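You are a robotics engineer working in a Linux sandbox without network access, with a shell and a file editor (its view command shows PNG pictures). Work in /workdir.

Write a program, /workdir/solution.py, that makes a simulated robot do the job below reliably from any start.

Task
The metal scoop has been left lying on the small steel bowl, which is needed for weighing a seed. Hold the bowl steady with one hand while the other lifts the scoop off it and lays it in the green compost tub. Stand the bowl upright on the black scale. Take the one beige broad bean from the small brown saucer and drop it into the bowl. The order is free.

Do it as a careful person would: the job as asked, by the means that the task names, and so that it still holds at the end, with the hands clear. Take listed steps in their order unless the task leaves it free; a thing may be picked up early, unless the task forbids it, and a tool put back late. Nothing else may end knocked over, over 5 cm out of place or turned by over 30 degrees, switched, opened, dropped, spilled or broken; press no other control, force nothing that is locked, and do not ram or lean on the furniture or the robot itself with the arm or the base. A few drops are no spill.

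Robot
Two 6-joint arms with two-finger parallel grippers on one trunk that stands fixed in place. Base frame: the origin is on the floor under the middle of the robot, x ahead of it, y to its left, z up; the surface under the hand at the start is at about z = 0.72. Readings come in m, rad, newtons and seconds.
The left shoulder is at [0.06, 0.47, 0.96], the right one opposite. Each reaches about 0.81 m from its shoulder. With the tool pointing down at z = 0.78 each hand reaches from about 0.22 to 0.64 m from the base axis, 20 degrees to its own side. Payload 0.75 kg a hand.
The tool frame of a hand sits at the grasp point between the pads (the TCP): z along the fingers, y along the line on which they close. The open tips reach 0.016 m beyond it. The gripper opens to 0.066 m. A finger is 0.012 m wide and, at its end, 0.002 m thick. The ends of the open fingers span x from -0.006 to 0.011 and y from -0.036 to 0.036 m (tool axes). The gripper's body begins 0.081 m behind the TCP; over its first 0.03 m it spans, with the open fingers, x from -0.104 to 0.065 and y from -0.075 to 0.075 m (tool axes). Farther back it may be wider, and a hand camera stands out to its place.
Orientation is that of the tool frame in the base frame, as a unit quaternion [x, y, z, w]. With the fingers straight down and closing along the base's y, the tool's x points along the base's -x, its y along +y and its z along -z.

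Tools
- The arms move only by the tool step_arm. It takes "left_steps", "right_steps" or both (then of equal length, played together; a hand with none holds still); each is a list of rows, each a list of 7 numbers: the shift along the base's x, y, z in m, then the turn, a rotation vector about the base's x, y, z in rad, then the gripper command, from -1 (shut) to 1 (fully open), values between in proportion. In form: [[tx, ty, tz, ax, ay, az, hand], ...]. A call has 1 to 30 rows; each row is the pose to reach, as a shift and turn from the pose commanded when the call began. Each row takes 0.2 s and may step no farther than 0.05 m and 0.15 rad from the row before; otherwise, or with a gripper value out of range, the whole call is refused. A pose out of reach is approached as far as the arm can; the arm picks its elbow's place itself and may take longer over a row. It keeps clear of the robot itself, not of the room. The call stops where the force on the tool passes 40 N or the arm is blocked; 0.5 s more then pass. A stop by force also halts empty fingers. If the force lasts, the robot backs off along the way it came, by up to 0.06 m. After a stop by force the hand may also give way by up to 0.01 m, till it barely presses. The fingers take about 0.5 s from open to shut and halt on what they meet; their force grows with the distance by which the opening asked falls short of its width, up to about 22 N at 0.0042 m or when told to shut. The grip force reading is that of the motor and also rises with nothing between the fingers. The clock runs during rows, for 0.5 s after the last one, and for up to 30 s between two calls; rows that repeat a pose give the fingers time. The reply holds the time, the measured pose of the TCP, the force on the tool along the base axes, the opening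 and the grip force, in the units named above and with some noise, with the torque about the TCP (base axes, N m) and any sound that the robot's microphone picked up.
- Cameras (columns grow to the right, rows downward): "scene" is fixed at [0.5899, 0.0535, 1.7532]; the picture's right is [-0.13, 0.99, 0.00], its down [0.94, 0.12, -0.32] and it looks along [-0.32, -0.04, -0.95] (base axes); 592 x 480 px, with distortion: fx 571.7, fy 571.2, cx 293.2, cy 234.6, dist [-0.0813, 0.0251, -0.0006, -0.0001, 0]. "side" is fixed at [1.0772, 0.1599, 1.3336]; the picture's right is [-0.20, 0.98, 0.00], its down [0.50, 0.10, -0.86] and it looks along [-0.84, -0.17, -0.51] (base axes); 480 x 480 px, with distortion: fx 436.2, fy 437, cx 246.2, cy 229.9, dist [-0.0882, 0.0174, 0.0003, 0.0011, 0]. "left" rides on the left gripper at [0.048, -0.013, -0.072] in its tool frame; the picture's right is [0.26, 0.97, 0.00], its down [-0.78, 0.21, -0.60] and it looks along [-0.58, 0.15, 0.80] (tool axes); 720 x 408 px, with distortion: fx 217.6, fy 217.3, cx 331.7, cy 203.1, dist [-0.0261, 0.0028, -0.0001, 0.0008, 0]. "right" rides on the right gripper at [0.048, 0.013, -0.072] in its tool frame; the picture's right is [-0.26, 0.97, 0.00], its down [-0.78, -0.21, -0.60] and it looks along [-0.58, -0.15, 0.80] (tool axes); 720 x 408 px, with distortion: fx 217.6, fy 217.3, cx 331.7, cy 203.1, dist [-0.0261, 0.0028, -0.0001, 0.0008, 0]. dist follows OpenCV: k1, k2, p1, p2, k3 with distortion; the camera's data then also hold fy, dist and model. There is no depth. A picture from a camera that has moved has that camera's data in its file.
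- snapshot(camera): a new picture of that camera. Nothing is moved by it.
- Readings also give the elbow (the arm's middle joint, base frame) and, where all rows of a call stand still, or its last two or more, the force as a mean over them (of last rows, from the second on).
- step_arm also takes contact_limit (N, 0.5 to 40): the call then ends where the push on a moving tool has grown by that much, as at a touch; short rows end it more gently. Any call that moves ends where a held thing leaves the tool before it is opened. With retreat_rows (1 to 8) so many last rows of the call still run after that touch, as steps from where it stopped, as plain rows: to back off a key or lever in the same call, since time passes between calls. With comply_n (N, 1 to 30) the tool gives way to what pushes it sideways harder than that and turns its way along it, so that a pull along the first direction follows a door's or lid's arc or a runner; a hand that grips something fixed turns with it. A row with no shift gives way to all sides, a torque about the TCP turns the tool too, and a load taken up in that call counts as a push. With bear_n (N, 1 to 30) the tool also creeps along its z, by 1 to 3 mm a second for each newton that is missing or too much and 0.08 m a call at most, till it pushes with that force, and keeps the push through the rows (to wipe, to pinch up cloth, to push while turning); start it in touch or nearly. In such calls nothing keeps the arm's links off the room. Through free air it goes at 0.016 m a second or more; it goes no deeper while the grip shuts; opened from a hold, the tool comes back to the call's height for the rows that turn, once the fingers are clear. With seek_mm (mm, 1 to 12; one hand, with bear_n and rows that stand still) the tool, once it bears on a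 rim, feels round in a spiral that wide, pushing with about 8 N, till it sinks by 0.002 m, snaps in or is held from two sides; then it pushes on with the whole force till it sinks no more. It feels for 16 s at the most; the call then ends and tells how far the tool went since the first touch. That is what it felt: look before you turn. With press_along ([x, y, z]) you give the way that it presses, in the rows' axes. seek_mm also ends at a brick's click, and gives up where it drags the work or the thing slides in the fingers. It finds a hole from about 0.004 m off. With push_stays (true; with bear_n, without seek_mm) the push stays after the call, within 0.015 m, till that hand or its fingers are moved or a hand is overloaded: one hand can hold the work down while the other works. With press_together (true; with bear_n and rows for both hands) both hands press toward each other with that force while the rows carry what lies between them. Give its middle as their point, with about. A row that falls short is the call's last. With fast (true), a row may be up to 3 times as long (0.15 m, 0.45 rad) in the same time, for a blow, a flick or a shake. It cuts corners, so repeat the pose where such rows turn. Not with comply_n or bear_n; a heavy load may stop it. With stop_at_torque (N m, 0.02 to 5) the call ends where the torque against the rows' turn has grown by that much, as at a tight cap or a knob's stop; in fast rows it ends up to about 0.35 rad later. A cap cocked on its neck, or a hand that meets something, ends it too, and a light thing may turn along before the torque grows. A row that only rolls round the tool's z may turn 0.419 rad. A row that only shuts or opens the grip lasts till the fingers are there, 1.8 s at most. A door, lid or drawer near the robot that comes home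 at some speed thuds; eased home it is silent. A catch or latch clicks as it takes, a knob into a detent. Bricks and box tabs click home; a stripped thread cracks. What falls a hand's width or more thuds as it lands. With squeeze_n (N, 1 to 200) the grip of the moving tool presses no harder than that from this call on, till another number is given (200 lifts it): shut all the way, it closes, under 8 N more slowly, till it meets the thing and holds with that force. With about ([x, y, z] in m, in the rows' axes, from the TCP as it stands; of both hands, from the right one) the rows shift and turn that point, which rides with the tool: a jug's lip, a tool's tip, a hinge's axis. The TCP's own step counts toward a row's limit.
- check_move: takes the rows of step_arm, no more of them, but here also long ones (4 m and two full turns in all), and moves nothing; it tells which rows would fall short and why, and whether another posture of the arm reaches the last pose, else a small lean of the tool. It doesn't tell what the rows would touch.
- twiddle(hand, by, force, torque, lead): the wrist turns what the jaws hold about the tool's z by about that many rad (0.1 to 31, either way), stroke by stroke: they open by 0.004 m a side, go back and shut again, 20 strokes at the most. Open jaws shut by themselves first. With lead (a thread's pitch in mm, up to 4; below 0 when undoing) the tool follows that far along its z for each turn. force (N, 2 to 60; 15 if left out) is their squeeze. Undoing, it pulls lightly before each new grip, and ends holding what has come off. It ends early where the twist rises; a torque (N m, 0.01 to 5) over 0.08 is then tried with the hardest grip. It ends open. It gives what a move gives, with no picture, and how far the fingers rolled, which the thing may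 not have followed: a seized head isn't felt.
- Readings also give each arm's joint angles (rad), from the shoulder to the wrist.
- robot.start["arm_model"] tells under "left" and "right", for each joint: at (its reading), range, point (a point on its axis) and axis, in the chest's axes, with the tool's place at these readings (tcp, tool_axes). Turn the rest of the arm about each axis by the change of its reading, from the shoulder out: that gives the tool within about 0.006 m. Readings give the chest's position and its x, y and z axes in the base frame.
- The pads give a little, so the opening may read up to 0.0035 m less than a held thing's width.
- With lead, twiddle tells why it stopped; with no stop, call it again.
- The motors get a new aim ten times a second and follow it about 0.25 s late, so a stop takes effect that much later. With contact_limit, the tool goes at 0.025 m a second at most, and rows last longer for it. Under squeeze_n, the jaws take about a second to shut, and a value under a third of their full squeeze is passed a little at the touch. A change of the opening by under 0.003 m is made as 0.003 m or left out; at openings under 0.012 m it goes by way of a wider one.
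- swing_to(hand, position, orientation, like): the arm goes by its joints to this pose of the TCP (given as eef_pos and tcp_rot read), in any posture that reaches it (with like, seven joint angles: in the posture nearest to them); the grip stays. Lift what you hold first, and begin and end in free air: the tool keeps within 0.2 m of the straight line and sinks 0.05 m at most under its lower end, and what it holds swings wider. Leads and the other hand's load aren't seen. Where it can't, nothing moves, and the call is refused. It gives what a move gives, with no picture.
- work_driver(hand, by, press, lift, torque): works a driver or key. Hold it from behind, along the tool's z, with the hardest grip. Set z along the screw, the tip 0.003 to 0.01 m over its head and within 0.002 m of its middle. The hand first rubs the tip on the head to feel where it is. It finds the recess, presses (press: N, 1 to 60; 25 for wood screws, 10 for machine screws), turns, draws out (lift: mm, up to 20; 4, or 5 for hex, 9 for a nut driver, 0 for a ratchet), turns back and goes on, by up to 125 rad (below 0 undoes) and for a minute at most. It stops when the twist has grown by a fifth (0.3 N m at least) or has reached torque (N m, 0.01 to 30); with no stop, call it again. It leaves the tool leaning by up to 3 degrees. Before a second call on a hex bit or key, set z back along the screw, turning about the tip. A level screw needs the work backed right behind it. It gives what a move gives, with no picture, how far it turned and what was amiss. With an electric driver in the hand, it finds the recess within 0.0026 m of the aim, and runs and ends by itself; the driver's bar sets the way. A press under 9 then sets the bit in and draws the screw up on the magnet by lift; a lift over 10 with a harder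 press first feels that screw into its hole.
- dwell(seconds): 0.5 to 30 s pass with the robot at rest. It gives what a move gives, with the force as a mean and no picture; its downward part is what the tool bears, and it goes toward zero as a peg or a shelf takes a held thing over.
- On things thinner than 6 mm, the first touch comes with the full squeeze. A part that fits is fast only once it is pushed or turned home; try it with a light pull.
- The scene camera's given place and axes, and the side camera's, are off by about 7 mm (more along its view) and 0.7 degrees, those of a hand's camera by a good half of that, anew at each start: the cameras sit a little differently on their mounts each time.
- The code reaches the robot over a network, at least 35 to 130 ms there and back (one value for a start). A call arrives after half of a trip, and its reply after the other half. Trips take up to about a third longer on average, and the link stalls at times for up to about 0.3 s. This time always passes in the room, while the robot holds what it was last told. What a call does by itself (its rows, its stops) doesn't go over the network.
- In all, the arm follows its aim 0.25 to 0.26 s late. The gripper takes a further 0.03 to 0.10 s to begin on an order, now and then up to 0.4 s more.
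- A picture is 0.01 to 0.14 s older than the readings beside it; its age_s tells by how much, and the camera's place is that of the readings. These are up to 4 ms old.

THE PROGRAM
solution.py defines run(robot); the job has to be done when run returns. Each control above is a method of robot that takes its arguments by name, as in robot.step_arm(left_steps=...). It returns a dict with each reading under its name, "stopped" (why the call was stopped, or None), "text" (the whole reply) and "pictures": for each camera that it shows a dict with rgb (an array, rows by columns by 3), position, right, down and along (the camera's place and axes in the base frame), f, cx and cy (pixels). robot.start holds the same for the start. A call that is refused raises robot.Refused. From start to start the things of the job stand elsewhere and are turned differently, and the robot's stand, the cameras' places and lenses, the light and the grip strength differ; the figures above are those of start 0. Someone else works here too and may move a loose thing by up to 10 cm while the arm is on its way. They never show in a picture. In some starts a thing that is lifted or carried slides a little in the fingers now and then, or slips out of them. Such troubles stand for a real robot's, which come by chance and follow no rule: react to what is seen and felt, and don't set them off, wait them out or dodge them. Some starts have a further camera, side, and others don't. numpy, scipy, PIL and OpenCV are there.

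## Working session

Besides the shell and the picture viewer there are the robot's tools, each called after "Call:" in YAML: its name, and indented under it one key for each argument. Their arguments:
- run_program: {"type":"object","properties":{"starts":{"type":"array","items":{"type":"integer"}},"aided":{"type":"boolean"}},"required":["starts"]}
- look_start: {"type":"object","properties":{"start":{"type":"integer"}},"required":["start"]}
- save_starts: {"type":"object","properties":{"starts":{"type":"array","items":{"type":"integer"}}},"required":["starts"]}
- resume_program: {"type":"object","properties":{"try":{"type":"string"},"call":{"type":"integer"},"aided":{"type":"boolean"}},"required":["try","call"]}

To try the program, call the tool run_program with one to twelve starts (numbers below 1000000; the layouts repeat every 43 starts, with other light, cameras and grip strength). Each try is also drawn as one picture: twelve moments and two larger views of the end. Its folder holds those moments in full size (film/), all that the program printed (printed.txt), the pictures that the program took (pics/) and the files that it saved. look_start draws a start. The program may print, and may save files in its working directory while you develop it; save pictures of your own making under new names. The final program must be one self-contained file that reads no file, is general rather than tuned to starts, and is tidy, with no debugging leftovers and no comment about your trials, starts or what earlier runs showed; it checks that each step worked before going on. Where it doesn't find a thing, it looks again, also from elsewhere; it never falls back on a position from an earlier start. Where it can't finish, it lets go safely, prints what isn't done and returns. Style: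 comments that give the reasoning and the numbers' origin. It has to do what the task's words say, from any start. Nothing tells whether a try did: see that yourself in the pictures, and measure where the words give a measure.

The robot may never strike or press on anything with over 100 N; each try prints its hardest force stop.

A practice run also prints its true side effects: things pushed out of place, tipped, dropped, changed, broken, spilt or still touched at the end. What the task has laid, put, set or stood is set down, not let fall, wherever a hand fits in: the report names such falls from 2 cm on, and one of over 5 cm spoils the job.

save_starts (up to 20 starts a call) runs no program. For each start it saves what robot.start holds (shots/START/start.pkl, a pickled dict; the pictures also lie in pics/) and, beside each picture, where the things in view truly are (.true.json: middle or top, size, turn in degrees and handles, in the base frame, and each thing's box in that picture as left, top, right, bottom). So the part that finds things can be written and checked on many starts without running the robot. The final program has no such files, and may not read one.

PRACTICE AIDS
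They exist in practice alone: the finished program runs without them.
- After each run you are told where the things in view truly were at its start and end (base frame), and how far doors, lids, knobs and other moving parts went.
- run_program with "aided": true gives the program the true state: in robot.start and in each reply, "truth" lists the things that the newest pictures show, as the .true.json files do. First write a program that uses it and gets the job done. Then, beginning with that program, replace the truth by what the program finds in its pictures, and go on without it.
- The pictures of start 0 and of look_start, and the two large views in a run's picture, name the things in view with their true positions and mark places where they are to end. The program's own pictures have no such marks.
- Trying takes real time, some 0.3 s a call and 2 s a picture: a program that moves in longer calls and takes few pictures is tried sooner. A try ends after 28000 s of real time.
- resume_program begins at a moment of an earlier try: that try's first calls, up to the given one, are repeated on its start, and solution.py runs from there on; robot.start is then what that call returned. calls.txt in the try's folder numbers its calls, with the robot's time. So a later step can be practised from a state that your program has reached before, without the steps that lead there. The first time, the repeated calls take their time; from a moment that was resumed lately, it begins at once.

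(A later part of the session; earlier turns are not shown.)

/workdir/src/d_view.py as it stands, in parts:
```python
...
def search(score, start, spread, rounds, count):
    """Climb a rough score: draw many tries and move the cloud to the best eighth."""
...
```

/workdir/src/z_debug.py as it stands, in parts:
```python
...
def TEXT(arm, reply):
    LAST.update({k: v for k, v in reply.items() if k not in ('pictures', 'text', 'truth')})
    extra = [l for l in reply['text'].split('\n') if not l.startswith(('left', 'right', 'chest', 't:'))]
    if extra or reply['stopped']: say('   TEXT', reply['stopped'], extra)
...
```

Call:
run_program:
  starts: [5,6,7,8,9,10,13,14]
  aided: true

```text
start 5: the program ran to its end; ended at 121 s after 78 calls; force stops 0; side effects: seed dish is still touched; picture: runs/013_start5/film.png
truly, at the start (base frame, m): weighing dish middle [0.455, -0.05, 0.743], turned -90.0 degrees; compost scoop middle [0.455, -0.06, 0.778], turned -89.0 degrees; compost tub middle [0.334, 0.32, 0.765], turned -94.0 degrees; seed scale pan top [0.443, -0.3, 0.738], turned -90.0 degrees; broad bean seed middle [0.33, -0.15, 0.727], turned -90.0 degrees; seed scale middle [0.425, -0.3, 0.729], turned -90.0 degrees; bean saucer middle [0.33, -0.15, 0.73], turned -90.0 degrees; seed scale tare button middle [0.339, -0.355, 0.739], slid to -0.0 (shut 0.0, open 0.002); wire card holder middle [0.687, -0.38, 0.983], turned -90.0 degrees; tansy leaves middle [0.715, -0.191, 0.844], turned to 0.1 degrees (shut 0.0, open 75.0); tansy leaves middle [0.674, -0.07, 0.842], turned to 0.3 degrees (shut 0.0, open 75.0); tansy leaves middle [0.716, -0.139, 0.831], turned to 0.0 degrees (shut 0.0, open 75.0); tansy leaves middle [0.69,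 -0.018, 0.844], turned to -0.0 degrees (shut 0.0, open 75.0); tansy plant middle [0.718, -0.169, 0.766], turned -86.0 degrees; tansy plant middle [0.688, -0.043, 0.766], turned -93.0 degrees; tagetes leaves middle [0.719, -0.489, 0.882], turned to 0.1 degrees (shut 0.0, open 75.0)
truly, at the end (base frame, m): weighing dish middle [0.452, -0.048, 0.744], turned -87.0 degrees; compost scoop middle [0.377, 0.231, 0.824], turned -141.0 degrees; compost tub middle [0.334, 0.32, 0.765], turned -94.0 degrees; seed scale pan top [0.443, -0.3, 0.738], turned -90.0 degrees; broad bean seed middle [0.33, -0.15, 0.727], turned -90.0 degrees; bean saucer middle [0.33, -0.15, 0.73], turned -90.0 degrees; tansy leaves middle [0.69, -0.018, 0.844], turned to -0.0 degrees (shut 0.0, open 75.0); tansy leaves middle [0.674, -0.07, 0.842], turned to 0.3 degrees (shut 0.0, open 75.0); seed scale middle [0.425, -0.3, 0.729], turned -90.0 degrees; tansy plant middle [0.688, -0.043, 0.766], turned -93.0 degrees; comfrey leaves middle [0.671, 0.216, 0.861], turned to 0.0 degrees (shut 0.0, open 75.0); comfrey leaves middle [0.666, 0.261, 0.871], turned to 0.2 degrees (shut 0.0, open 75.0); comfrey plant middle [0.672, 0.234, 0.769], turned -93.0 degrees; tansy leaves middle [0.716, -0.139, 0.831], turned to 0.0 degrees (shut 0.0, open 75.0); seed scale tare button middle [0.339, -0.355, 0.739], slid to -0.0 (shut 0.0, open 0.002); tansy leaves middle [0.788, 0.039, 0.879], turned to 0.3 degrees (shut 0.0, open 75.0)
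truly, parts that move: seed scale tare button slides from 0 (shut) to 2 (open) mm: -0 at the start, -0 to -0 on the way, -0 at the end; tansy leaves turns from 0 (shut) to 75 (open) degrees: 0.1 at the start, 0 to 0.1 on the way, 0 at the end; tansy leaves turns from 0 (shut) to 75 (open) degrees: 0.3 at the start, -0 to 0.3 on the way, 0.3 at the end; tagetes leaves turns from 0 (shut) to 75 (open) degrees: 0.1 at the start, 0.1 to 0.1 on the way, 0.1 at the end; comfrey leaves turns from 0 (shut) to 75 (open) degrees: 0.6 at the start, -0.3 to 0.6 on the way, -0.3 at the end; comfrey leaves turns from 0 (shut) to 75 (open) degrees: 0.2 at the start, 0 to 0.2 on the way, 0.2 at the end; comfrey leaves turns from 0 (shut) to 75 (open) degrees: 0 at the start, 0 to 0 on the way, 0 at the end; tansy leaves turns from 0 (shut) to 75 (open) degrees: 0.3 at the start, 0.3 to 0.3 on the way, 0.3 at the end
clear_bowl: the left arm was stopped: stopped in row 8 (left hand): the held thing left the tool; the commanded pose is now the measured one
clear_bowl: the bowl with the scoop is not where it was
clear_bowl: the bowl with the scoop is not where it was

start 6: the program ran to its end; ended at 237 s after 151 calls; force stops 0; side effects: none; picture: runs/013_start6/film.png
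truly, at the start (base frame, m): weighing dish middle [0.455, -0.05, 0.743], turned -90.0 degrees; compost scoop middle [0.455, -0.06, 0.778], turned -89.0 degrees; compost tub middle [0.355, 0.243, 0.765], turned 105.0 degrees; seed scale pan top [0.443, -0.3, 0.738], turned -90.0 degrees; broad bean seed middle [0.33, -0.15, 0.727], turned -90.0 degrees; bean saucer middle [0.33, -0.15, 0.73], turned -90.0 degrees; comfrey leaves middle [0.671, 0.216, 0.861], turned to 0.0 degrees (shut 0.0, open 75.0); seed scale middle [0.425, -0.3, 0.729], turned -90.0 degrees; seed scale tare button middle [0.339, -0.355, 0.739], slid to -0.0 (shut 0.0, open 0.002); comfrey leaves middle [0.666, 0.261, 0.871], turned to 0.2 degrees (shut 0.0, open 75.0); tansy leaves middle [0.69, -0.018, 0.844], turned to -0.0 degrees (shut 0.0, open 75.0); tansy leaves middle [0.674, -0.07, 0.842], turned to 0.3 degrees (shut 0.0, open 75.0); comfrey plant middle [0.672, 0.234, 0.769], turned -93.0 degrees; comfrey leaves middle [0.657, 0.36, 0.88], turned to 0.6 degrees (shut 0.0, open 75.0); tansy plant middle [0.688, -0.043, 0.766], turned -93.0 degrees; comfrey leaves middle [0.691, 0.335, 0.872], turned to -0.3 degrees (shut 0.0, open 75.0)
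truly, at the end (base frame, m): weighing dish middle [0.446, -0.299, 0.761], turned -138.0 degrees; compost scoop middle [0.335, 0.185, 0.792], turned -134.0 degrees; compost tub middle [0.354, 0.243, 0.765], turned 104.0 degrees; seed scale pan top [0.443, -0.3, 0.738], turned -90.0 degrees; broad bean seed middle [0.451, -0.297, 0.745], turned -101.0 degrees; seed scale tare button middle [0.339, -0.355, 0.739], slid to -0.0 (shut 0.0, open 0.002); seed scale middle [0.425, -0.3, 0.729], turned -90.0 degrees; bean saucer middle [0.329, -0.148, 0.73], turned -90.0 degrees; comfrey leaves middle [0.657, 0.36, 0.88], turned to 0.6 degrees (shut 0.0, open 75.0); wire card holder middle [0.687, -0.38, 0.983], turned -90.0 degrees; comfrey leaves middle [0.666, 0.261, 0.871], turned to 0.2 degrees (shut 0.0, open 75.0); comfrey leaves middle [0.691, 0.335, 0.872], turned to -0.3 degrees (shut 0.0, open 75.0); comfrey leaves middle [0.671, 0.216, 0.861], turned to 0.0 degrees (shut 0.0, open 75.0)
truly, parts that move: comfrey leaves turns from 0 (shut) to 75 (open) degrees: 0 at the start, 0 to 0.2 on the way, 0 at the end; seed scale tare button slides from 0 (shut) to 2 (open) mm: -0 at the start, -0 to -0 on the way, -0 at the end; tansy leaves turns from 0 (shut) to 75 (open) degrees: -0 at the start, -0 to 0.3 on the way, -0 at the end; comfrey leaves turns from 0 (shut) to 75 (open) degrees: 0.6 at the start, -0.3 to 0.6 on the way, -0.3 at the end; tansy leaves turns from 0 (shut) to 75 (open) degrees: 0.3 at the start, 0.3 to 0.3 on the way, 0.3 at the end; tansy leaves turns from 0 (shut) to 75 (open) degrees: 0.1 at the start, 0 to 0.1 on the way, 0 at the end; tagetes leaves turns from 0 (shut) to 75 (open) degrees: 0.1 at the start, 0.1 to 0.1 on the way, 0.1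 at the end; comfrey leaves turns from 0 (shut) to 75 (open) degrees: 0 at the start, 0 to 0.6 on the way, 0.6 at the end

start 7: the program ran to its end; ended at 214 s after 142 calls; force stops 0; side effects: none; picture: runs/013_start7/film.png
truly, at the start (base frame, m): weighing dish middle [0.405, 0.0, 0.743], turned -90.0 degrees; compost scoop middle [0.405, -0.009, 0.778], turned -89.0 degrees; compost tub middle [0.384, 0.264, 0.765], turned 87.0 degrees; seed scale pan top [0.393, -0.25, 0.738], turned -90.0 degrees; broad bean seed middle [0.28, -0.1, 0.727], turned -90.0 degrees; seed scale middle [0.375, -0.25, 0.729], turned -90.0 degrees; wire card holder middle [0.637, -0.33, 0.983], turned -90.0 degrees; seed scale tare button middle [0.289, -0.305, 0.739], slid to -0.0 (shut 0.0, open 0.002); tansy leaves middle [0.665, -0.141, 0.844], turned to 0.1 degrees (shut 0.0, open 75.0); bean saucer middle [0.28, -0.1, 0.73], turned -90.0 degrees; tansy leaves middle [0.625, -0.02, 0.842], turned to 0.3 degrees (shut 0.0, open 75.0); tansy leaves middle [0.666, -0.088, 0.831], turned to 0.0 degrees (shut 0.0, open 75.0); tansy plant middle [0.668, -0.119, 0.766], turned -86.0 degrees; tagetes leaves middle [0.669, -0.439, 0.882], turned to 0.1 degrees (shut 0.0, open 75.0); tansy leaves middle [0.64, 0.033, 0.844], turned to -0.0 degrees (shut 0.0, open 75.0); tansy leaves middle [0.751, -0.08, 0.873], turned to 0.4 degrees (shut 0.0, open 75.0)
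truly, at the end (base frame, m): weighing dish middle [0.398, -0.25, 0.761], turned -138.0 degrees; compost scoop middle [0.386, 0.25, 0.762], turned -127.0 degrees; compost tub middle [0.384, 0.264, 0.765], turned 87.0 degrees; seed scale pan top [0.393, -0.25, 0.738], turned -90.0 degrees; broad bean seed middle [0.397, -0.25, 0.745], turned -80.0 degrees; seed scale tare button middle [0.289, -0.305, 0.739], slid to -0.0 (shut 0.0, open 0.002); seed scale middle [0.375, -0.25, 0.729], turned -90.0 degrees; comfrey leaves middle [0.607, 0.41, 0.88], turned to 0.6 degrees (shut 0.0, open 75.0); wire card holder middle [0.637, -0.33, 0.983], turned -90.0 degrees; comfrey leaves middle [0.616, 0.311, 0.871], turned to 0.2 degrees (shut 0.0, open 75.0); comfrey leaves middle [0.621, 0.266, 0.861], turned to 0.0 degrees (shut 0.0, open 75.0); comfrey leaves middle [0.641, 0.386, 0.872], turned to -0.3 degrees (shut 0.0, open 75.0); bean saucer middle [0.286, -0.098, 0.73], turned -90.0 degrees; tagetes leaves middle [0.669, -0.439, 0.882], turned to 0.1 degrees (shut 0.0, open 75.0); comfrey plant middle [0.622, 0.284, 0.769], turned -93.0 degrees; comfrey plant middle [0.63, 0.402, 0.769], turned -87.0 degrees
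truly, parts that move: seed scale tare button slides from 0 (shut) to 2 (open) mm: -0 at the start, -0 to -0 on the way, -0 at the end; tansy leaves turns from 0 (shut) to 75 (open) degrees: 0.1 at the start, 0 to 0.1 on the way, 0 at the end; tansy leaves turns from 0 (shut) to 75 (open) degrees: 0.3 at the start, -0 to 0.3 on the way, 0.3 at the end; tagetes leaves turns from 0 (shut) to 75 (open) degrees: 0.1 at the start, 0.1 to 0.1 on the way, 0.1 at the end; tansy leaves turns from 0 (shut) to 75 (open) degrees: 0.4 at the start, 0.4 to 0.4 on the way, 0.4 at the end; comfrey leaves turns from 0 (shut) to 75 (open) degrees: 0.6 at the start, -0.3 to 0.6 on the way, -0.3 at the end; comfrey leaves turns from 0 (shut) to 75 (open) degrees: 0.2 at the start, 0 to 0.2 on the way, 0 at the end; tansy leaves turns from 0 (shut) to 75 (open) degrees: -0 at the start, -0 to 0.3 on the way, 0.3 at the end

start 8: the program ran to its end; ended at 218 s after 144 calls; force stops 0; side effects: none; picture: runs/013_start8/film.png
truly, at the start (base frame, m): weighing dish middle [0.405, -0.05, 0.743], turned -90.0 degrees; compost scoop middle [0.405, -0.059, 0.778], turned -89.0 degrees; compost tub middle [0.338, 0.245, 0.765], turned -27.0 degrees; seed scale pan top [0.393, -0.3, 0.738], turned -90.0 degrees; broad bean seed middle [0.28, -0.15, 0.727], turned -90.0 degrees; wire card holder middle [0.637, -0.38, 0.983], turned -90.0 degrees; seed scale middle [0.375, -0.3, 0.729], turned -90.0 degrees; tansy leaves middle [0.665, -0.191, 0.844], turned to 0.1 degrees (shut 0.0, open 75.0); comfrey leaves middle [0.621, 0.216, 0.861], turned to 0.0 degrees (shut 0.0, open 75.0); comfrey leaves middle [0.616, 0.261, 0.871], turned to 0.2 degrees (shut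 0.0, open 75.0); tansy leaves middle [0.625, -0.07, 0.842], turned to 0.3 degrees (shut 0.0, open 75.0); tansy leaves middle [0.666, -0.138, 0.831], turned to 0.0 degrees (shut 0.0, open 75.0); seed scale tare button middle [0.289, -0.355, 0.739], slid to -0.0 (shut 0.0, open 0.002); bean saucer middle [0.28, -0.15, 0.73], turned -90.0 degrees; tansy leaves middle [0.64, -0.017, 0.844], turned to -0.0 degrees (shut 0.0, open 75.0); tansy plant middle [0.668, -0.169, 0.766], turned -86.0 degrees
truly, at the end (base frame, m): weighing dish middle [0.395, -0.301, 0.761], turned -139.0 degrees; compost scoop middle [0.342, 0.249, 0.761], turned -60.0 degrees; compost tub middle [0.34, 0.249, 0.765], turned -28.0 degrees; seed scale pan top [0.393, -0.3, 0.738], turned -90.0 degrees; broad bean seed middle [0.395, -0.305, 0.745], turned -83.0 degrees; seed scale tare button middle [0.289, -0.355, 0.739], slid to -0.0 (shut 0.0, open 0.002); seed scale middle [0.375, -0.3, 0.729], turned -90.0 degrees; comfrey leaves middle [0.607, 0.36, 0.88], turned to 0.6 degrees (shut 0.0, open 75.0); wire card holder middle [0.637, -0.38, 0.983], turned -90.0 degrees; bean saucer middle [0.286, -0.148, 0.73], turned -90.0 degrees; comfrey leaves middle [0.616, 0.261, 0.871], turned to 0.2 degrees (shut 0.0, open 75.0); comfrey leaves middle [0.641, 0.336, 0.872], turned to -0.3 degrees (shut 0.0, open 75.0); comfrey leaves middle [0.621, 0.216, 0.861], turned to 0.0 degrees (shut 0.0, open 75.0); tagetes leaves middle [0.669, -0.489, 0.882], turned to 0.1 degrees (shut 0.0, open 75.0); comfrey plant middle [0.63, 0.352, 0.769], turned -87.0 degrees
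truly, parts that move: tansy leaves turns from 0 (shut) to 75 (open) degrees: 0.1 at the start, 0 to 0.1 on the way, 0 at the end; comfrey leaves turns from 0 (shut) to 75 (open) degrees: 0 at the start, 0 to 0.2 on the way, 0 at the end; tansy leaves turns from 0 (shut) to 75 (open) degrees: 0.3 at the start, -0 to 0.3 on the way, 0.3 at the end; seed scale tare button slides from 0 (shut) to 2 (open) mm: -0 at the start, -0 to -0 on the way, -0 at the end; tansy leaves turns from 0 (shut) to 75 (open) degrees: 0.4 at the start, 0.4 to 0.4 on the way, 0.4 at the end; tagetes leaves turns from 0 (shut) to 75 (open) degrees: 0.1 at the start, 0.1 to 0.1 on the way, 0.1 at the end; comfrey leaves turns from 0 (shut) to 75 (open) degrees: 0.6 at the start, -0.3 to 0.6 on the way, -0.3 at the end; tansy leaves turns from 0 (shut) to 75 (open) degrees: 0.3 at the start, 0.3 to 0.3 on the way, 0.3 at the end

start 9: the program ran to its end; ended at 218 s after 144 calls; force stops 0; side effects: none; picture: runs/013_start9/film.png
truly, at the start (base frame, m): weighing dish middle [0.405, -0.05, 0.743], turned -90.0 degrees; compost scoop middle [0.405, -0.06, 0.778], turned -89.0 degrees; compost tub middle [0.358, 0.253, 0.765], turned -74.0 degrees; seed scale pan top [0.393, -0.3, 0.738], turned -90.0 degrees; broad bean seed middle [0.28, -0.15, 0.727], turned -90.0 degrees; seed scale middle [0.375, -0.3, 0.729], turned -90.0 degrees; bean saucer middle [0.28, -0.15, 0.73], turned -90.0 degrees; seed scale tare button middle [0.289, -0.355, 0.739], slid to -0.0 (shut 0.0, open 0.002); wire card holder middle [0.637, -0.38, 0.983], turned -90.0 degrees; comfrey leaves middle [0.621, 0.216, 0.861], turned to 0.0 degrees (shut 0.0, open 75.0); comfrey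 leaves middle [0.616, 0.261, 0.871], turned to 0.2 degrees (shut 0.0, open 75.0); tansy leaves middle [0.624, -0.07, 0.842], turned to 0.3 degrees (shut 0.0, open 75.0); tansy leaves middle [0.665, -0.191, 0.844], turned to 0.1 degrees (shut 0.0, open 75.0); tansy leaves middle [0.666, -0.139, 0.831], turned to 0.0 degrees (shut 0.0, open 75.0); tansy leaves middle [0.64, -0.018, 0.844], turned to -0.0 degrees (shut 0.0, open 75.0); comfrey leaves middle [0.607, 0.36, 0.88], turned to 0.6 degrees (shut 0.0, open 75.0)
truly, at the end (base frame, m): weighing dish middle [0.397, -0.298, 0.761], turned -135.0 degrees; compost scoop middle [0.364, 0.245, 0.762], turned -108.0 degrees; compost tub middle [0.359, 0.253, 0.765], turned -74.0 degrees; seed scale pan top [0.393, -0.3, 0.738], turned -90.0 degrees; broad bean seed middle [0.393, -0.3, 0.745], turned -92.0 degrees; seed scale tare button middle [0.289, -0.355, 0.739], slid to -0.0 (shut 0.0, open 0.002); seed scale middle [0.375, -0.3, 0.729], turned -90.0 degrees; wire card holder middle [0.637, -0.38, 0.983], turned -90.0 degrees; comfrey leaves middle [0.607, 0.36, 0.88], turned to 0.6 degrees (shut 0.0, open 75.0); bean saucer middle [0.276, -0.151, 0.73], turned -90.0 degrees; comfrey leaves middle [0.616, 0.261, 0.871], turned to 0.2 degrees (shut 0.0, open 75.0); comfrey leaves middle [0.641, 0.335, 0.872], turned to -0.3 degrees (shut 0.0, open 75.0); comfrey leaves middle [0.621, 0.216, 0.861], turned to 0.0 degrees (shut 0.0, open 75.0); tagetes leaves middle [0.669, -0.489, 0.882], turned to 0.1 degrees (shut 0.0, open 75.0); comfrey plant middle [0.63, 0.352, 0.769], turned -87.0 degrees
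truly, parts that move: seed scale tare button slides from 0 (shut) to 2 (open) mm: -0 at the start, -0 to -0 on the way, -0 at the end; comfrey leaves turns from 0 (shut) to 75 (open) degrees: 0 at the start, 0 to 0.2 on the way, 0 at the end; tansy leaves turns from 0 (shut) to 75 (open) degrees: 0.3 at the start, -0 to 0.3 on the way, 0.3 at the end; tansy leaves turns from 0 (shut) to 75 (open) degrees: 0.1 at the start, 0 to 0.1 on the way, 0 at the end; comfrey leaves turns from 0 (shut) to 75 (open) degrees: 0.6 at the start, -0.3 to 0.6 on the way, -0.3 at the end; tagetes leaves turns from 0 (shut) to 75 (open) degrees: 0.1 at the start, 0.1 to 0.1 on the way, 0.1 at the end; tansy leaves turns from 0 (shut) to 75 (open) degrees: 0.3 at the start, 0.3 to 0.3 on the way, 0.3 at the end; comfrey leaves turns from 0 (shut) to 75 (open) degrees: 0 at the start, 0 to 0.6 on the way, 0.6 at the end

start 10: the program ran to its end; ended at 182 s after 109 calls; force stops 1, the hardest at 40 N; side effects: scoop tipped; scoop is still touched; seed dish is still touched; picture: runs/013_start10/film.png
truly, at the start (base frame, m): weighing dish middle [0.455, -0.05, 0.743], turned -90.0 degrees; compost scoop middle [0.455, -0.06, 0.778], turned -89.0 degrees; compost tub middle [0.336, 0.315, 0.765], turned -96.0 degrees; seed scale pan top [0.443, -0.3, 0.738], turned -90.0 degrees; broad bean seed middle [0.33, -0.15, 0.727], turned -90.0 degrees; seed scale middle [0.425, -0.3, 0.729], turned -90.0 degrees; bean saucer middle [0.33, -0.15, 0.73], turned -90.0 degrees; seed scale tare button middle [0.339, -0.355, 0.739], slid to -0.0 (shut 0.0, open 0.002); tansy leaves middle [0.715, -0.191, 0.844], turned to 0.1 degrees (shut 0.0, open 75.0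); tansy leaves middle [0.674, -0.07, 0.842], turned to 0.3 degrees (shut 0.0, open 75.0); wire card holder middle [0.687, -0.38, 0.983], turned -90.0 degrees; tansy leaves middle [0.716, -0.139, 0.831], turned to 0.0 degrees (shut 0.0, open 75.0); tansy leaves middle [0.69, -0.018, 0.844], turned to -0.0 degrees (shut 0.0, open 75.0); tansy plant middle [0.718, -0.169, 0.766], turned -86.0 degrees; tansy plant middle [0.688, -0.043, 0.766], turned -93.0 degrees; tagetes leaves middle [0.719, -0.489, 0.882], turned to 0.1 degrees (shut 0.0, open 75.0)
truly, at the end (base frame, m): weighing dish middle [0.475, -0.07, 0.745], turned -90.0 degrees; compost scoop middle [0.324, 0.025, 0.878], turned -144.0 degrees; compost tub middle [0.336, 0.315, 0.765], turned -96.0 degrees; seed scale pan top [0.443, -0.3, 0.738], turned -90.0 degrees; broad bean seed middle [0.33, -0.15, 0.727], turned -90.0 degrees; bean saucer middle [0.33, -0.15, 0.73], turned -90.0 degrees; seed scale middle [0.425, -0.3, 0.729], turned -90.0 degrees; tansy leaves middle [0.674, -0.07, 0.842], turned to 0.3 degrees (shut 0.0, open 75.0); tansy plant middle [0.688, -0.043, 0.766], turned -93.0 degrees; tansy leaves middle [0.69, -0.018, 0.844], turned to -0.0 degrees (shut 0.0, open 75.0); seed scale tare button middle [0.339, -0.355, 0.739], slid to -0.0 (shut 0.0, open 0.002); tansy leaves middle [0.716, -0.139, 0.831], turned to 0.0 degrees (shut 0.0, open 75.0); tansy plant middle [0.718, -0.169, 0.766], turned -86.0 degrees; tansy leaves middle [0.715, -0.191, 0.844], turned to 0.1 degrees (shut 0.0, open 75.0); tansy crate middle [0.781, -0.099, 0.778], turned -92.0 degrees; tansy leaves middle [0.787, -0.041, 0.856], turned to 0.3 degrees (shut 0.0, open 75.0)
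truly, parts that move: seed scale tare button slides from 0 (shut) to 2 (open) mm: -0 at the start, -0 to -0 on the way, -0 at the end; tansy leaves turns from 0 (shut) to 75 (open) degrees: 0.1 at the start, 0 to 0.1 on the way, 0.1 at the end; tansy leaves turns from 0 (shut) to 75 (open) degrees: 0.3 at the start, -0 to 0.3 on the way, -0 at the end; tagetes leaves turns from 0 (shut) to 75 (open) degrees: 0.1 at the start, 0.1 to 0.1 on the way, 0.1 at the end; comfrey leaves turns from 0 (shut) to 75 (open) degrees: 0.6 at the start, 0 to 0.6 on the way, 0 at the end; comfrey leaves turns from 0 (shut) to 75 (open) degrees: 0.6 at the start, -0.3 to 0.6 on the way, -0.3 at the end; comfrey leaves turns from 0 (shut) to 75 (open) degrees: 0.2 at the start, 0 to 0.2 on the way, 0.2 at the end; tansy leaves turns from 0 (shut) to 75 (open) degrees: 0.3 at the start, 0.3 to 0.3 on the way, 0.3 at the end
clear_bowl: the left arm was stopped: stopped in row 11 (left hand): the force on the tool passed its limit at 40 N (the readings are from after the stop); the commanded pose is now the measured one
clear_bowl: the tub is not to be seen
clear_bowl: the tub is not to be seen

start 13: the program ran to its end; ended at 168 s after 108 calls; force stops 2, the hardest at 40 N; side effects: seed dish is still touched; scoop was dropped, not set down; picture: runs/013_start13/film.png
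truly, at the start (base frame, m): weighing dish middle [0.455, -0.05, 0.743], turned -90.0 degrees; compost scoop middle [0.455, -0.059, 0.778], turned -89.0 degrees; compost tub middle [0.359, 0.289, 0.765], turned 178.0 degrees; seed scale pan top [0.443, -0.3, 0.738], turned -90.0 degrees; broad bean seed middle [0.33, -0.15, 0.727], turned -90.0 degrees; seed scale middle [0.425, -0.3, 0.729], turned -90.0 degrees; seed scale tare button middle [0.339, -0.355, 0.739], slid to -0.0 (shut 0.0, open 0.002); bean saucer middle [0.33, -0.15, 0.73], turned -90.0 degrees; wire card holder middle [0.687, -0.38, 0.983], turned -90.0 degrees; tansy leaves middle [0.715, -0.191, 0.844], turned to 0.1 degrees (shut 0.0, open 75.0); tansy leaves middle [0.675, -0.07, 0.842], turned to 0.3 degrees (shut 0.0, open 75.0); tansy leaves middle [0.716, -0.138, 0.831], turned to 0.0 degrees (shut 0.0, open 75.0); tansy leaves middle [0.69, -0.017, 0.844], turned to -0.0 degrees (shut 0.0, open 75.0); comfrey leaves middle [0.671, 0.216, 0.861], turned to 0.0 degrees (shut 0.0, open 75.0); tansy plant middle [0.718, -0.169, 0.766], turned -86.0 degrees; comfrey leaves middle [0.666, 0.261, 0.871], turned to 0.2 degrees (shut 0.0, open 75.0)
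truly, at the end (base frame, m): weighing dish middle [0.477, -0.071, 0.745], turned -88.0 degrees; compost scoop middle [0.331, 0.056, 0.741], turned -125.0 degrees; compost tub middle [0.359, 0.289, 0.765], turned 178.0 degrees; seed scale pan top [0.443, -0.3, 0.738], turned -90.0 degrees; broad bean seed middle [0.33, -0.15, 0.727], turned -90.0 degrees; bean saucer middle [0.33, -0.15, 0.73], turned -90.0 degrees; seed scale middle [0.425, -0.3, 0.729], turned -90.0 degrees; tansy leaves middle [0.675, -0.07, 0.842], turned to 0.3 degrees (shut 0.0, open 75.0); tansy plant middle [0.688, -0.042, 0.766], turned -93.0 degrees; tansy leaves middle [0.69, -0.017, 0.844], turned to -0.0 degrees (shut 0.0, open 75.0); seed scale tare button middle [0.339, -0.355, 0.739], slid to -0.0 (shut 0.0, open 0.002); tansy leaves middle [0.716, -0.138, 0.831], turned to 0.0 degrees (shut 0.0, open 75.0); tansy plant middle [0.718, -0.169, 0.766], turned -86.0 degrees; tansy leaves middle [0.715, -0.191, 0.844], turned to 0.1 degrees (shut 0.0, open 75.0); tansy crate middle [0.781, -0.098, 0.778], turned -92.0 degrees; tansy leaves middle [0.787, -0.041, 0.856], turned to 0.3 degrees (shut 0.0, open 75.0)
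truly, parts that move: seed scale tare button slides from 0 (shut) to 2 (open) mm: -0 at the start, -0 to -0 on the way, -0 at the end; tansy leaves turns from 0 (shut) to 75 (open) degrees: 0.1 at the start, 0 to 0.1 on the way, 0.1 at the end; tansy leaves turns from 0 (shut) to 75 (open) degrees: 0.3 at the start, -0 to 0.3 on the way, -0 at the end; comfrey leaves turns from 0 (shut) to 75 (open) degrees: 0 at the start, 0 to 0.2 on the way, 0.2 at the end; tagetes leaves turns from 0 (shut) to 75 (open) degrees: 0.1 at the start, 0.1 to 0.1 on the way, 0.1 at the end; comfrey leaves turns from 0 (shut) to 75 (open) degrees: 0.6 at the start, -0.3 to 0.6 on the way, -0.3 at the end; comfrey leaves turns from 0 (shut) to 75 (open) degrees: 0 at the start, 0 to 0 on the way, 0 at the end; tansy leaves turns from 0 (shut) to 75 (open) degrees: 0.3 at the start, 0.3 to 0.3 on the way, 0.3 at the end
clear_bowl: the left arm was stopped: stopped in row 10 (left hand): the force on the tool passed its limit at 40 N (the readings are from after the stop); the commanded pose is now the measured one
clear_bowl: the left arm was stopped: stopped in row 11 (left hand): the force on the tool passed its limit at 40 N (the readings are from after the stop); the commanded pose is now the measured one
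clear_bowl: the left arm was stopped: stopped in row 13 (left hand): the held thing left the tool; the commanded pose is now the measured one

start 14: the program ran to its end; ended at 179 s after 111 calls; force stops 2, the hardest at 40 N; side effects: scoop tipped; seed dish is still touched; scoop was dropped, not set down; picture: runs/013_start14/film.png
truly, at the start (base frame, m): weighing dish middle [0.405, -0.05, 0.743], turned -90.0 degrees; compost scoop middle [0.405, -0.059, 0.778], turned -89.0 degrees; compost tub middle [0.3, 0.224, 0.765], turned -91.0 degrees; seed scale pan top [0.393, -0.3, 0.738], turned -90.0 degrees; broad bean seed middle [0.28, -0.15, 0.727], turned -90.0 degrees; wire card holder middle [0.637, -0.38, 0.983], turned -90.0 degrees; seed scale middle [0.375, -0.3, 0.729], turned -90.0 degrees; tansy leaves middle [0.665, -0.191, 0.844], turned to 0.1 degrees (shut 0.0, open 75.0); seed scale tare button middle [0.289, -0.355, 0.739], slid to -0.0 (shut 0.0, open 0.002); tagetes leaves middle [0.669, -0.489, 0.882], turned to 0.1 degrees (shut 0.0, open 75.0); tansy leaves middle [0.666, -0.138, 0.831], turned to 0.0 degrees (shut 0.0, open 75.0); tansy leaves middle [0.625, -0.07, 0.842], turned to 0.3 degrees (shut 0.0, open 75.0); tansy plant middle [0.668, -0.169, 0.766], turned -86.0 degrees; bean saucer middle [0.28, -0.15, 0.73], turned -90.0 degrees; price card middle [0.759, -0.295, 1.188], turned -90.0 degrees; tansy leaves middle [0.751, -0.13, 0.873], turned to 0.4 degrees (shut 0.0, open 75.0)
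truly, at the end (base frame, m): weighing dish middle [0.408, -0.051, 0.746], turned -84.0 degrees; compost scoop middle [0.441, 0.03, 0.758], turned -174.0 degrees; compost tub middle [0.3, 0.224, 0.765], turned -91.0 degrees; seed scale pan top [0.393, -0.3, 0.738], turned -90.0 degrees; broad bean seed middle [0.28, -0.15, 0.727], turned -90.0 degrees; bean saucer middle [0.28, -0.15, 0.73], turned -90.0 degrees; seed scale middle [0.375, -0.3, 0.729], turned -90.0 degrees; tansy leaves middle [0.625, -0.07, 0.842], turned to 0.3 degrees (shut 0.0, open 75.0); tansy plant middle [0.638, -0.042, 0.766], turned -93.0 degrees; tansy leaves middle [0.64, -0.017, 0.844], turned to -0.0 degrees (shut 0.0, open 75.0); seed scale tare button middle [0.289, -0.355, 0.739], slid to -0.0 (shut 0.0, open 0.002); tansy leaves middle [0.666, -0.138, 0.831], turned to 0.0 degrees (shut 0.0, open 75.0); tansy plant middle [0.668, -0.169, 0.766], turned -86.0 degrees; tansy leaves middle [0.665, -0.191, 0.844], turned to 0.1 degrees (shut 0.0, open 75.0); comfrey leaves middle [0.621, 0.216, 0.861], turned to 0.0 degrees (shut 0.0, open 75.0); tansy crate middle [0.731, -0.098, 0.778], turned -92.0 degrees
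truly, parts that move: tansy leaves turns from 0 (shut) to 75 (open) degrees: 0.1 at the start, 0 to 0.1 on the way, 0.1 at the end; seed scale tare button slides from 0 (shut) to 2 (open) mm: -0 at the start, -0 to -0 on the way, -0 at the end; tagetes leaves turns from 0 (shut) to 75 (open) degrees: 0.1 at the start, 0.1 to 0.1 on the way, 0.1 at the end; tansy leaves turns from 0 (shut) to 75 (open) degrees: 0.3 at the start, -0 to 0.3 on the way, -0 at the end; tansy leaves turns from 0 (shut) to 75 (open) degrees: 0.4 at the start, 0.4 to 0.4 on the way, 0.4 at the end; comfrey leaves turns from 0 (shut) to 75 (open) degrees: 0.6 at the start, 0 to 0.6 on the way, 0 at the end; comfrey leaves turns from 0 (shut) to 75 (open) degrees: 0.6 at the start, -0.3 to 0.6 on the way, -0.3 at the end; comfrey leaves turns from 0 (shut) to 75 (open) degrees: 0.2 at the start, 0 to 0.2 on the way, 0.2 at the end
clear_bowl: the left arm was stopped: stopped in row 13 (left hand): the force on the tool passed its limit at 40 N (the readings are from after the stop); the commanded pose is now the measured one
clear_bowl: the left arm was stopped: stopped in row 13 (left hand): the force on the tool passed its limit at 40 N (the readings are from after the stop); the commanded pose is now the measured one
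clear_bowl: the left arm was stopped: stopped in row 13 (left hand): the held thing left the tool; the commanded pose is now the measured one
```

```bash
cd /workdir && cat > dev/seg.py <<'E'
# seg.py RUN FROM TO [n]: compact log between two patterns
import sys,re
L=open(f'/workdir/runs/{sys.argv[1]}/out.txt').read().split('\n'); on=False; n=int(sys.argv[4]) if len(sys.argv)>4 else 99
for l in L:
    if re.search(sys.argv[2],l): on=True
    if on:
        l=re.sub(r' way \[.*?\]| shift \[.*|\| bean \[[^|]*' if 'bean' not in sys.argv[2] else r' way \[.*?\]| shift \[.*|\| scoop \[[^|]*','',l); l=re.sub(r' deg \[.*?\]|stopped in row |; the commanded.*|\(the read.*','',l); l=re.sub(r'\s+',' ',l).replace('[ ','[').replace('. ',' ').replace('.]',']')
        if l.startswith(' TEXT'): continue
        print(l[:170],end='' if re.match(r' \[\d+\]',l) else '\n'); n-=1
        if re.search(sys.argv[3],l) or n<=0: break
E
for s in 5 6 10 14; do echo == $s; python dev/seg.py 013_start$s "held scoop" "TROUBLE|released" 30; done
```

```text
== 5
 [15] held scoop left gap 3.7 | dish [453 -49 743] y-88 t0 | scoop [452 -61 778] y-89 t18 | thought [445.8 -61.2 781.4] y91 pitch 8
 l t=70 to [479.8 -40.8 842.8] err [-0.6 -3.5 1 ] q [0.76, 0.9, 1.04, 0.7, 0.7, -1.34] Fz -9.5 gap 2.2
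 [16] scooplift left gap 2.2 | dish [453 -49 744] y-88 t2 | scoop [456 -54 810] y-88 t29 | thought [446.8 -54.5 818.3] y91 pitch 8
 l t=72 to [479.8 14.2 887.8] err [1.6 -0.3 3.1] q [0.68, 0.7, 1.26, 0.73, 0.74, -1.43] Fz -6.3 gap 2.2
 [17] scooplift2 left gap 2.2 | dish [453 -49 744] y-88 t2 | scoop [458 4 856] y-87 t26 | thought [448.9 3.8 865.4] y91 pitch 9
 l t=74 to [481.4 13.9 906.6] err [1.3 0.7 0.3] q [0.68, 0.68, 1.24, 0.7, 0.78, -1.38] Fz -10.4 gap 2.2
 l t=77 to [420.3 171.1 906.9] err [1.1 1.5 4.1] q [0.45, 0.26, 1.93, 0.95, 0.73, -1.88] Fz -6.1 gap 1.2
 l t=80 to [353 301 908] err [1.5 -2.4 2.5] q [0.26, 0.1, 2.05, 0.52, 1.12, -2.28] Fz -5.2 gap 1.2
 [18] look left TUB [330.2 321.5 718.3] yaw 84 tip [0.3 -5 ] q 0.72 s 0.14 off [-3.8 1.5 -1.7] trueyaw -94.0
 [19] look scene TUB [341.2 311.6 719.9] yaw 88 tip [-0 -0] q 0.64 s 0.59 off [7.2 -8.4 -0.1] trueyaw -94.0
 l t=83 to [367.4 294.9 908 ] err [-1.9 0.3 -2.4] q [0.25, 0.13, 2.03, 0.55, 1.09, -2.23] Fz 1.1 gap 1.2
 [20] look left TUB [331 317.9 716.9] yaw 85 tip [0.8 -4.5] q 0.71 s 0.10 off [-3 -2.1 -3.1] trueyaw -94.0
 [21] look side TUB [335.2 320.4 720.7] yaw 85 tip [-0 -0] q 0.50 s 0.66 off [1.2 0.4 0.7] trueyaw -94.0
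 l t=87 to [360.3 302 908 ] err [-0.4 -0.2 0.4] q [0.25, 0.12, 2.03, 0.52, 1.13, -2.29] Fz -5.8 gap 1.2
 [22] look left TUB [331 322.1 717.9] yaw 84 tip [0.4 -4.9] q 0.73 s 0.12 off [-3 2.1 -2.1] trueyaw -94.0
 l t=90 to [384.6 188.9 908.4] err [-0.1 0.9 -3.4] q [0.5, 0.31, 1.77, 0.54, 1.09, -2.03] Fz -0.3 gap 1.2
 l t=93 to [399.8 64.3 908 ] err [-1 -3.8 -4.1] q [0.72, 0.73, 1.04, 0.44, 1.46, -2.06] Fz -3.6 gap 0.9
 [23] look left TUB [379.1 97.8 720.9] yaw -0 tip [-0.6 -5.3] q 0.17 s 0.09 off [45.1 -222.2 0.9] trueyaw -94.0
 l t=96 to [399.3 162.4 903.9] err [-1.6 1.8 3.8] q [0.56, 0.49, 1.44, 0.43, 1.37, -2.28] Fz -2.1 gap 0.9
 l t=99 to [399.8 264.3 908 ] err [-0.5 -1 0.3] q [0.36, 0.36, 1.66, 0.39, 1.36, -2.47] Fz -4.3 gap 0.6
 [24] look left== 6
 [15] held scoop left gap 3.6 | dish [453 -50 743] y-89 t0 | scoop [454 -61 778] y-89 t13 | thought [450.8 -68.5 780.6] y93 pitch 8
 l t=72 to [483 -48.7 842.4] err [-3.7 -0.5 -5.3] q [0.77, 0.96, 0.91, 0.59, 0.8, -1.17] Fz -8.6 gap 2.1
 [16] scooplift left gap 2.1 | dish [453 -50 744] y-88 t2 | scoop [454 -51 803] y-89 t24 | thought [447 -59.5 811.5] y92 pitch 10
 l t=74 to [483 6.3 887.4] err [0.1 0.8 1.1] q [0.69, 0.74, 1.17, 0.66, 0.82, -1.29] Fz -5.9 gap 2.1
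 [17] scooplift2 left gap 2.1 | dish [453 -50 745] y-88 t2 | scoop [457 4 855] y-88 t23 | thought [450.8 -3.8 863.1] y92 pitch 9
 l t=76 to [483.1 7.1 907.8] err [2.8 -2.9 3.6] q [0.69, 0.73, 1.12, 0.64, 0.86, -1.25] Fz -10.6 gap 2.1
 l t=79 to [434.9 124.4 911.4] err [-0.4 2.7 3.1] q [0.54, 0.36, 1.74, 0.83, 0.76, -1.62] Fz -4.0 gap 2.1
 l t=81 to [381.7 233.6 909.3] err [0.9 -2.3 2.9] q [0.41, 0.16, 1.96, 0.59, 0.94, -1.79] Fz -4.9 gap 2.1
 [18] look left TUB [351.2 243.4 718.6] yaw 107 tip [1.3 -1.8] q 0.63 s 0.03 off [-3.8 0.4 -1.4] trueyaw 105.0
 [19] look scene TUB [359.2 234.2 725.2] yaw 104 tip [0 0] q 0.69 s 0.51 off [4.2 -8.8 5.2] trueyaw 105.0
 l t=84 to [387.7 225.8 909.3] err [-3.3 0.8 -4.3] q [0.42, 0.21, 1.92, 0.57, 0.98, -1.81] Fz -1.8 gap 2.1
 [20] look left TUB [357 242 717.3] yaw 104 tip [1.8 -1.4] q 0.72 s 0.06 off [2 -1 -2.7] trueyaw 105.0
 [21] look side TUB [362.9 234.4 731.3] yaw 105 tip [0 0] q 0.51 s 0.70 off [7.9 -8.6 11.3] trueyaw 105.0
 l t=87 to [391.5 226.5 909.3] err [-1.3 -0.3 -0.3] q [0.42, 0.21, 1.9, 0.57, 0.98, -1.8] Fz -11.1 gap 2.1
 [22] look left TUB [355.5 236.7 717.6] yaw 105 tip [1.3 -1.4] q 0.27 s 0.01 off [0.5 -6.3 -2.4] trueyaw 105.0
 l t=90 to [400.9 157.1 909 ] err [0.1 0.5 -1.9] q [0.55, 0.33, 1.72, 0.55, 0.97, -1.65] Fz -2.0 gap 2.1
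 l t=94 to [399.3 65.6 909.3] err [-0.1 -4.1 -2.6] q [0.71, 0.78, 0.95, 0.45, 1.56, -2.0] Fz -3.9 gap 2.1
 [23] look left TUB [380.3 103.1 719.2] yaw 0 tip [1.2 -1.9] q 0.18 s 0.01 off [25.3 -139.9 -0.8] trueyaw 105.0
 l t=97 to [399.4 163.5 906.7] err [-0.7 0.7 1 ] q [0.55, 0.53, 1.38, 0.43, 1.44, -2.23] Fz -1.9 gap 2.1
 l t=99 to [399.3 265.6 909.3] err [-0.4 -0.4 -0.1] q [0.36, 0.4, 1.61, 0.37, 1.44, -2.43] Fz -4.7 gap 2.1
 [24] look left== 10
 [15] held scoop left gap 3.5 | dish [454 -50 743] y-90 t0 | scoop [454 -61 778] y-90 t15 | thought [444.8 -70.3 779.8] y91 pitch 8
 l t=71 to [478.8 -52.8 842.1] err [-2.3 -1.5 -3.2] q [0.79, 0.95, 0.93, 0.57, 0.78, -1.21] Fz -8.9 gap 2.1
 [16] scooplift left gap 2.1 | dish [455 -50 745] y-89 t2 | scoop [456 -53 807] y-89 t25 | thought [443.8 -63.2 813.5] y90 pitch 9
 l t=74 to [478.8 2.2 887.1] err [1.3 -0.5 2 ] q [0.7, 0.73, 1.18, 0.65, 0.78, -1.35] Fz -5.3 gap 2.1
 [17] scooplift2 left gap 2.1 | dish [455 -50 745] y-89 t2 | scoop [459 2 857] y-89 t25 | thought [447.5 -7.6 863.6] y90 pitch 8
 l t=76 to [480.1 1.7 905.4] err [1.2 0.4 1.1] q [0.7, 0.71, 1.16, 0.62, 0.81, -1.31] Fz -10.2 gap 2.1
 l t=79 to [423.6 163.3 906.5] err [-0.1 2.8 2 ] q [0.48, 0.28, 1.89, 0.87, 0.72, -1.8] Fz -5.2 gap 2.1
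 l t=82 to [360.9 297.9 906 ] err [1.5 -3.4 2.1] q [0.28, 0.14, 2.0, 0.48, 1.13, -2.25] Fz -4.9 gap 2.1
 [18] look left TUB [332.8 318.3 717.4] yaw 82 tip [2.3 -5.8] q 0.71 s 0.05 off [-3.2 3.3 -2.6] trueyaw -96.0
 [19] look scene TUB [326 320.4 728.4] yaw 85 tip [-0 0] q 0.67 s 0.44 off [-10 5.4 8.4] trueyaw -96.0
 l t=86 to [351.7 302.6 906 ] err [0.2 0.2 -0.3] q [0.27, 0.1, 2.06, 0.49, 1.1, -2.25] Fz -3.5 gap 2.1
 [20] look left TUB [329.2 319.2 718.3] yaw 83 tip [2.2 -6 ] q 0.74 s 0.10 off [-6.8 4.2 -1.7] trueyaw -96.0
 [21] look side TUB [342.5 330.6 735.6] yaw 84 tip [-0 0] q 0.57 s 0.75 off [6.5 15.6 15.6] trueyaw -96.0
 l t=89 to [367.9 312.3 906 ] err [-1 -1.5 -0.7] q [0.24, 0.14, 2.0, 0.47, 1.14, -2.27] Fz -2.8 gap 2.1
 [22] look left TUB [331.7 328.7 720.6] yaw 82 tip [1 -5.4] q 0.74 s 0.06 off [-4.3 13.7 0.6] trueyaw -96.0
 l t=92 to [388.3 193.2 905.3] err [0 0.7 -2.4] q [0.5, 0.33, 1.73, 0.49, 1.12, -2.01] Fz -2.6 gap 2.1
 l t=96 to [400.5 64.5 906 ] err [-0.3 -1.7 -1.3] q [0.72, 0.73, 1.03, 0.41, 1.47, -2.02] Fz -3.2 gap 2.1
 [23] look left TUB [378.2 103.8 719.3] yaw 0 tip [1.4 -5.8] q 0.18 s 0.04 off [42.2 -211.2 -0.7] trueyaw -96.0
 l t=99 to [400.4 163.8 904.7] err [0.5 -1.3 3.6] q [0.57, 0.5, 1.42, 0.4, 1.38, -2.22] Fz -3.5 gap 2.1
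 l t=102 to [400.5 264.5 906 ] err [-0.1 0.3 -1 ] q [0.38, 0.36, 1.65, 0.34, 1.35, -2.43] Fz -4.8 gap 2.1
 [24] look left== 14
 [16] held scoop left gap 3.3 | dish [403 -49 743] y-89 t0 | scoop [401 -60 778] y-88 t15 | thought [389.7 -72.1 775.2] y90 pitch 8
 l t=77 to [424.7 -56.5 839.4] err [-5.9 0.9 -8.7] q [0.87, 0.87, 1.07, 0.47, 0.79, -1.05] Fz -8.2 gap 2.3
 [17] scooplift left gap 2.3 | dish [404 -48 745] y-88 t2 | scoop [399 -51 805] y-89 t24 | thought [385.9 -62.8 805.4] y90 pitch 10
 l t=80 to [424.7 -1.5 884.4] err [1.7 -3.1 1.6] q [0.79, 0.67, 1.26, 0.51, 0.83, -1.14] Fz -5.7 gap 2.3
 [18] scooplift2 left gap 2.3 | dish [404 -48 745] y-88 t2 | scoop [406 0 860] y-88 t24 | thought [393.6 -12.1 860.7] y90 pitch 9
 l t=82 to [426.4 -4.6 902.3] err [0.6 2.7 -3.1] q [0.79, 0.65, 1.25, 0.49, 0.86, -1.11] Fz -10.3 gap 2.3
 l t=84 to [379.7 119.5 899.2] err [0.8 1.9 6.9] q [0.66, 0.28, 1.85, 0.66, 0.72, -1.44] Fz -5.0 gap 2.3
 l t=87 to [329.8 216.3 901.8] err [-0.6 -1.1 0.4] q [0.55, 0.16, 1.96, 0.44, 1.06, -1.85] Fz -6.0 gap 2.3
 [19] look left TUB [294.4 230.5 721.2] yaw 87 tip [4.3 -3.9] q 0.64 s 0.07 off [-5.6 6.5 1.2] trueyaw -91.0
 [20] look scene TUB [301.1 218.5 728.3] yaw 89 tip [0 -0] q 0.69 s 0.75 off [1.1 -5.5 8.3] trueyaw -91.0
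 l t=90 to [327.9 203.7 901.8] err [-2 1 0.3] q [0.57, 0.17, 1.96, 0.47, 1.04, -1.81] Fz -1.0 gap 2.3
 [21] look left TUB [292.8 222 718.1] yaw 88 tip [5.1 -3.8] q 0.66 s 0.06 off [-7.2 -2 -1.9] trueyaw -91.0
 [22] look side TUB [318.8 219.2 727.6] yaw 89 tip [-0 0] q 0.68 s 0.72 off [18.8 -4.8 7.6] trueyaw -91.0
 l t=93 to [345.4 204.3 901.8] err [0.6 1 -1.9] q [0.55, 0.22, 1.9, 0.46, 1.07, -1.84] Fz -1.9 gap 2.3
 [23] look left TUB [313.8 224.6 717.1] yaw 89 tip [4.9 -4 ] q 0.17 s 0.07 off [13.8 0.6 -2.9] trueyaw -91.0
 l t=96 to [378.3 142.5 899.9] err [0.8 -0.7 -1.9] q [0.63, 0.41, 1.61, 0.44, 1.13, -1.72] Fz -2.6 gap 2.3
 l t=99 to [400.8 65.5 901.8] err [1.6 -1.5 -2.7] q [0.74, 0.82, 0.88, 0.36, 1.61, -1.93] Fz -3.7 gap 2.3
 [24] look left TUB [276.9 146.5 718.5] yaw 88 tip [4.2 -5.3] q 0.83 s 0.14 off [-23.1 -77.5 -1.5] trueyaw -91.0
 l t=102 to [401.5 164.7 899.1] err [-1.8 -0.6 0.2] q [0.59, 0.56, 1.34, 0.34, 1.47, -2.14] Fz -2.2 gap 2.3
 l t=105 to [400.8 265.5 901.8] err [0.3 0.1 1.6] q [0.4, 0.4, 1.59, 0.28, 1.42, -2.33] Fz -3.2 gap 2.3
 [25] look left
```

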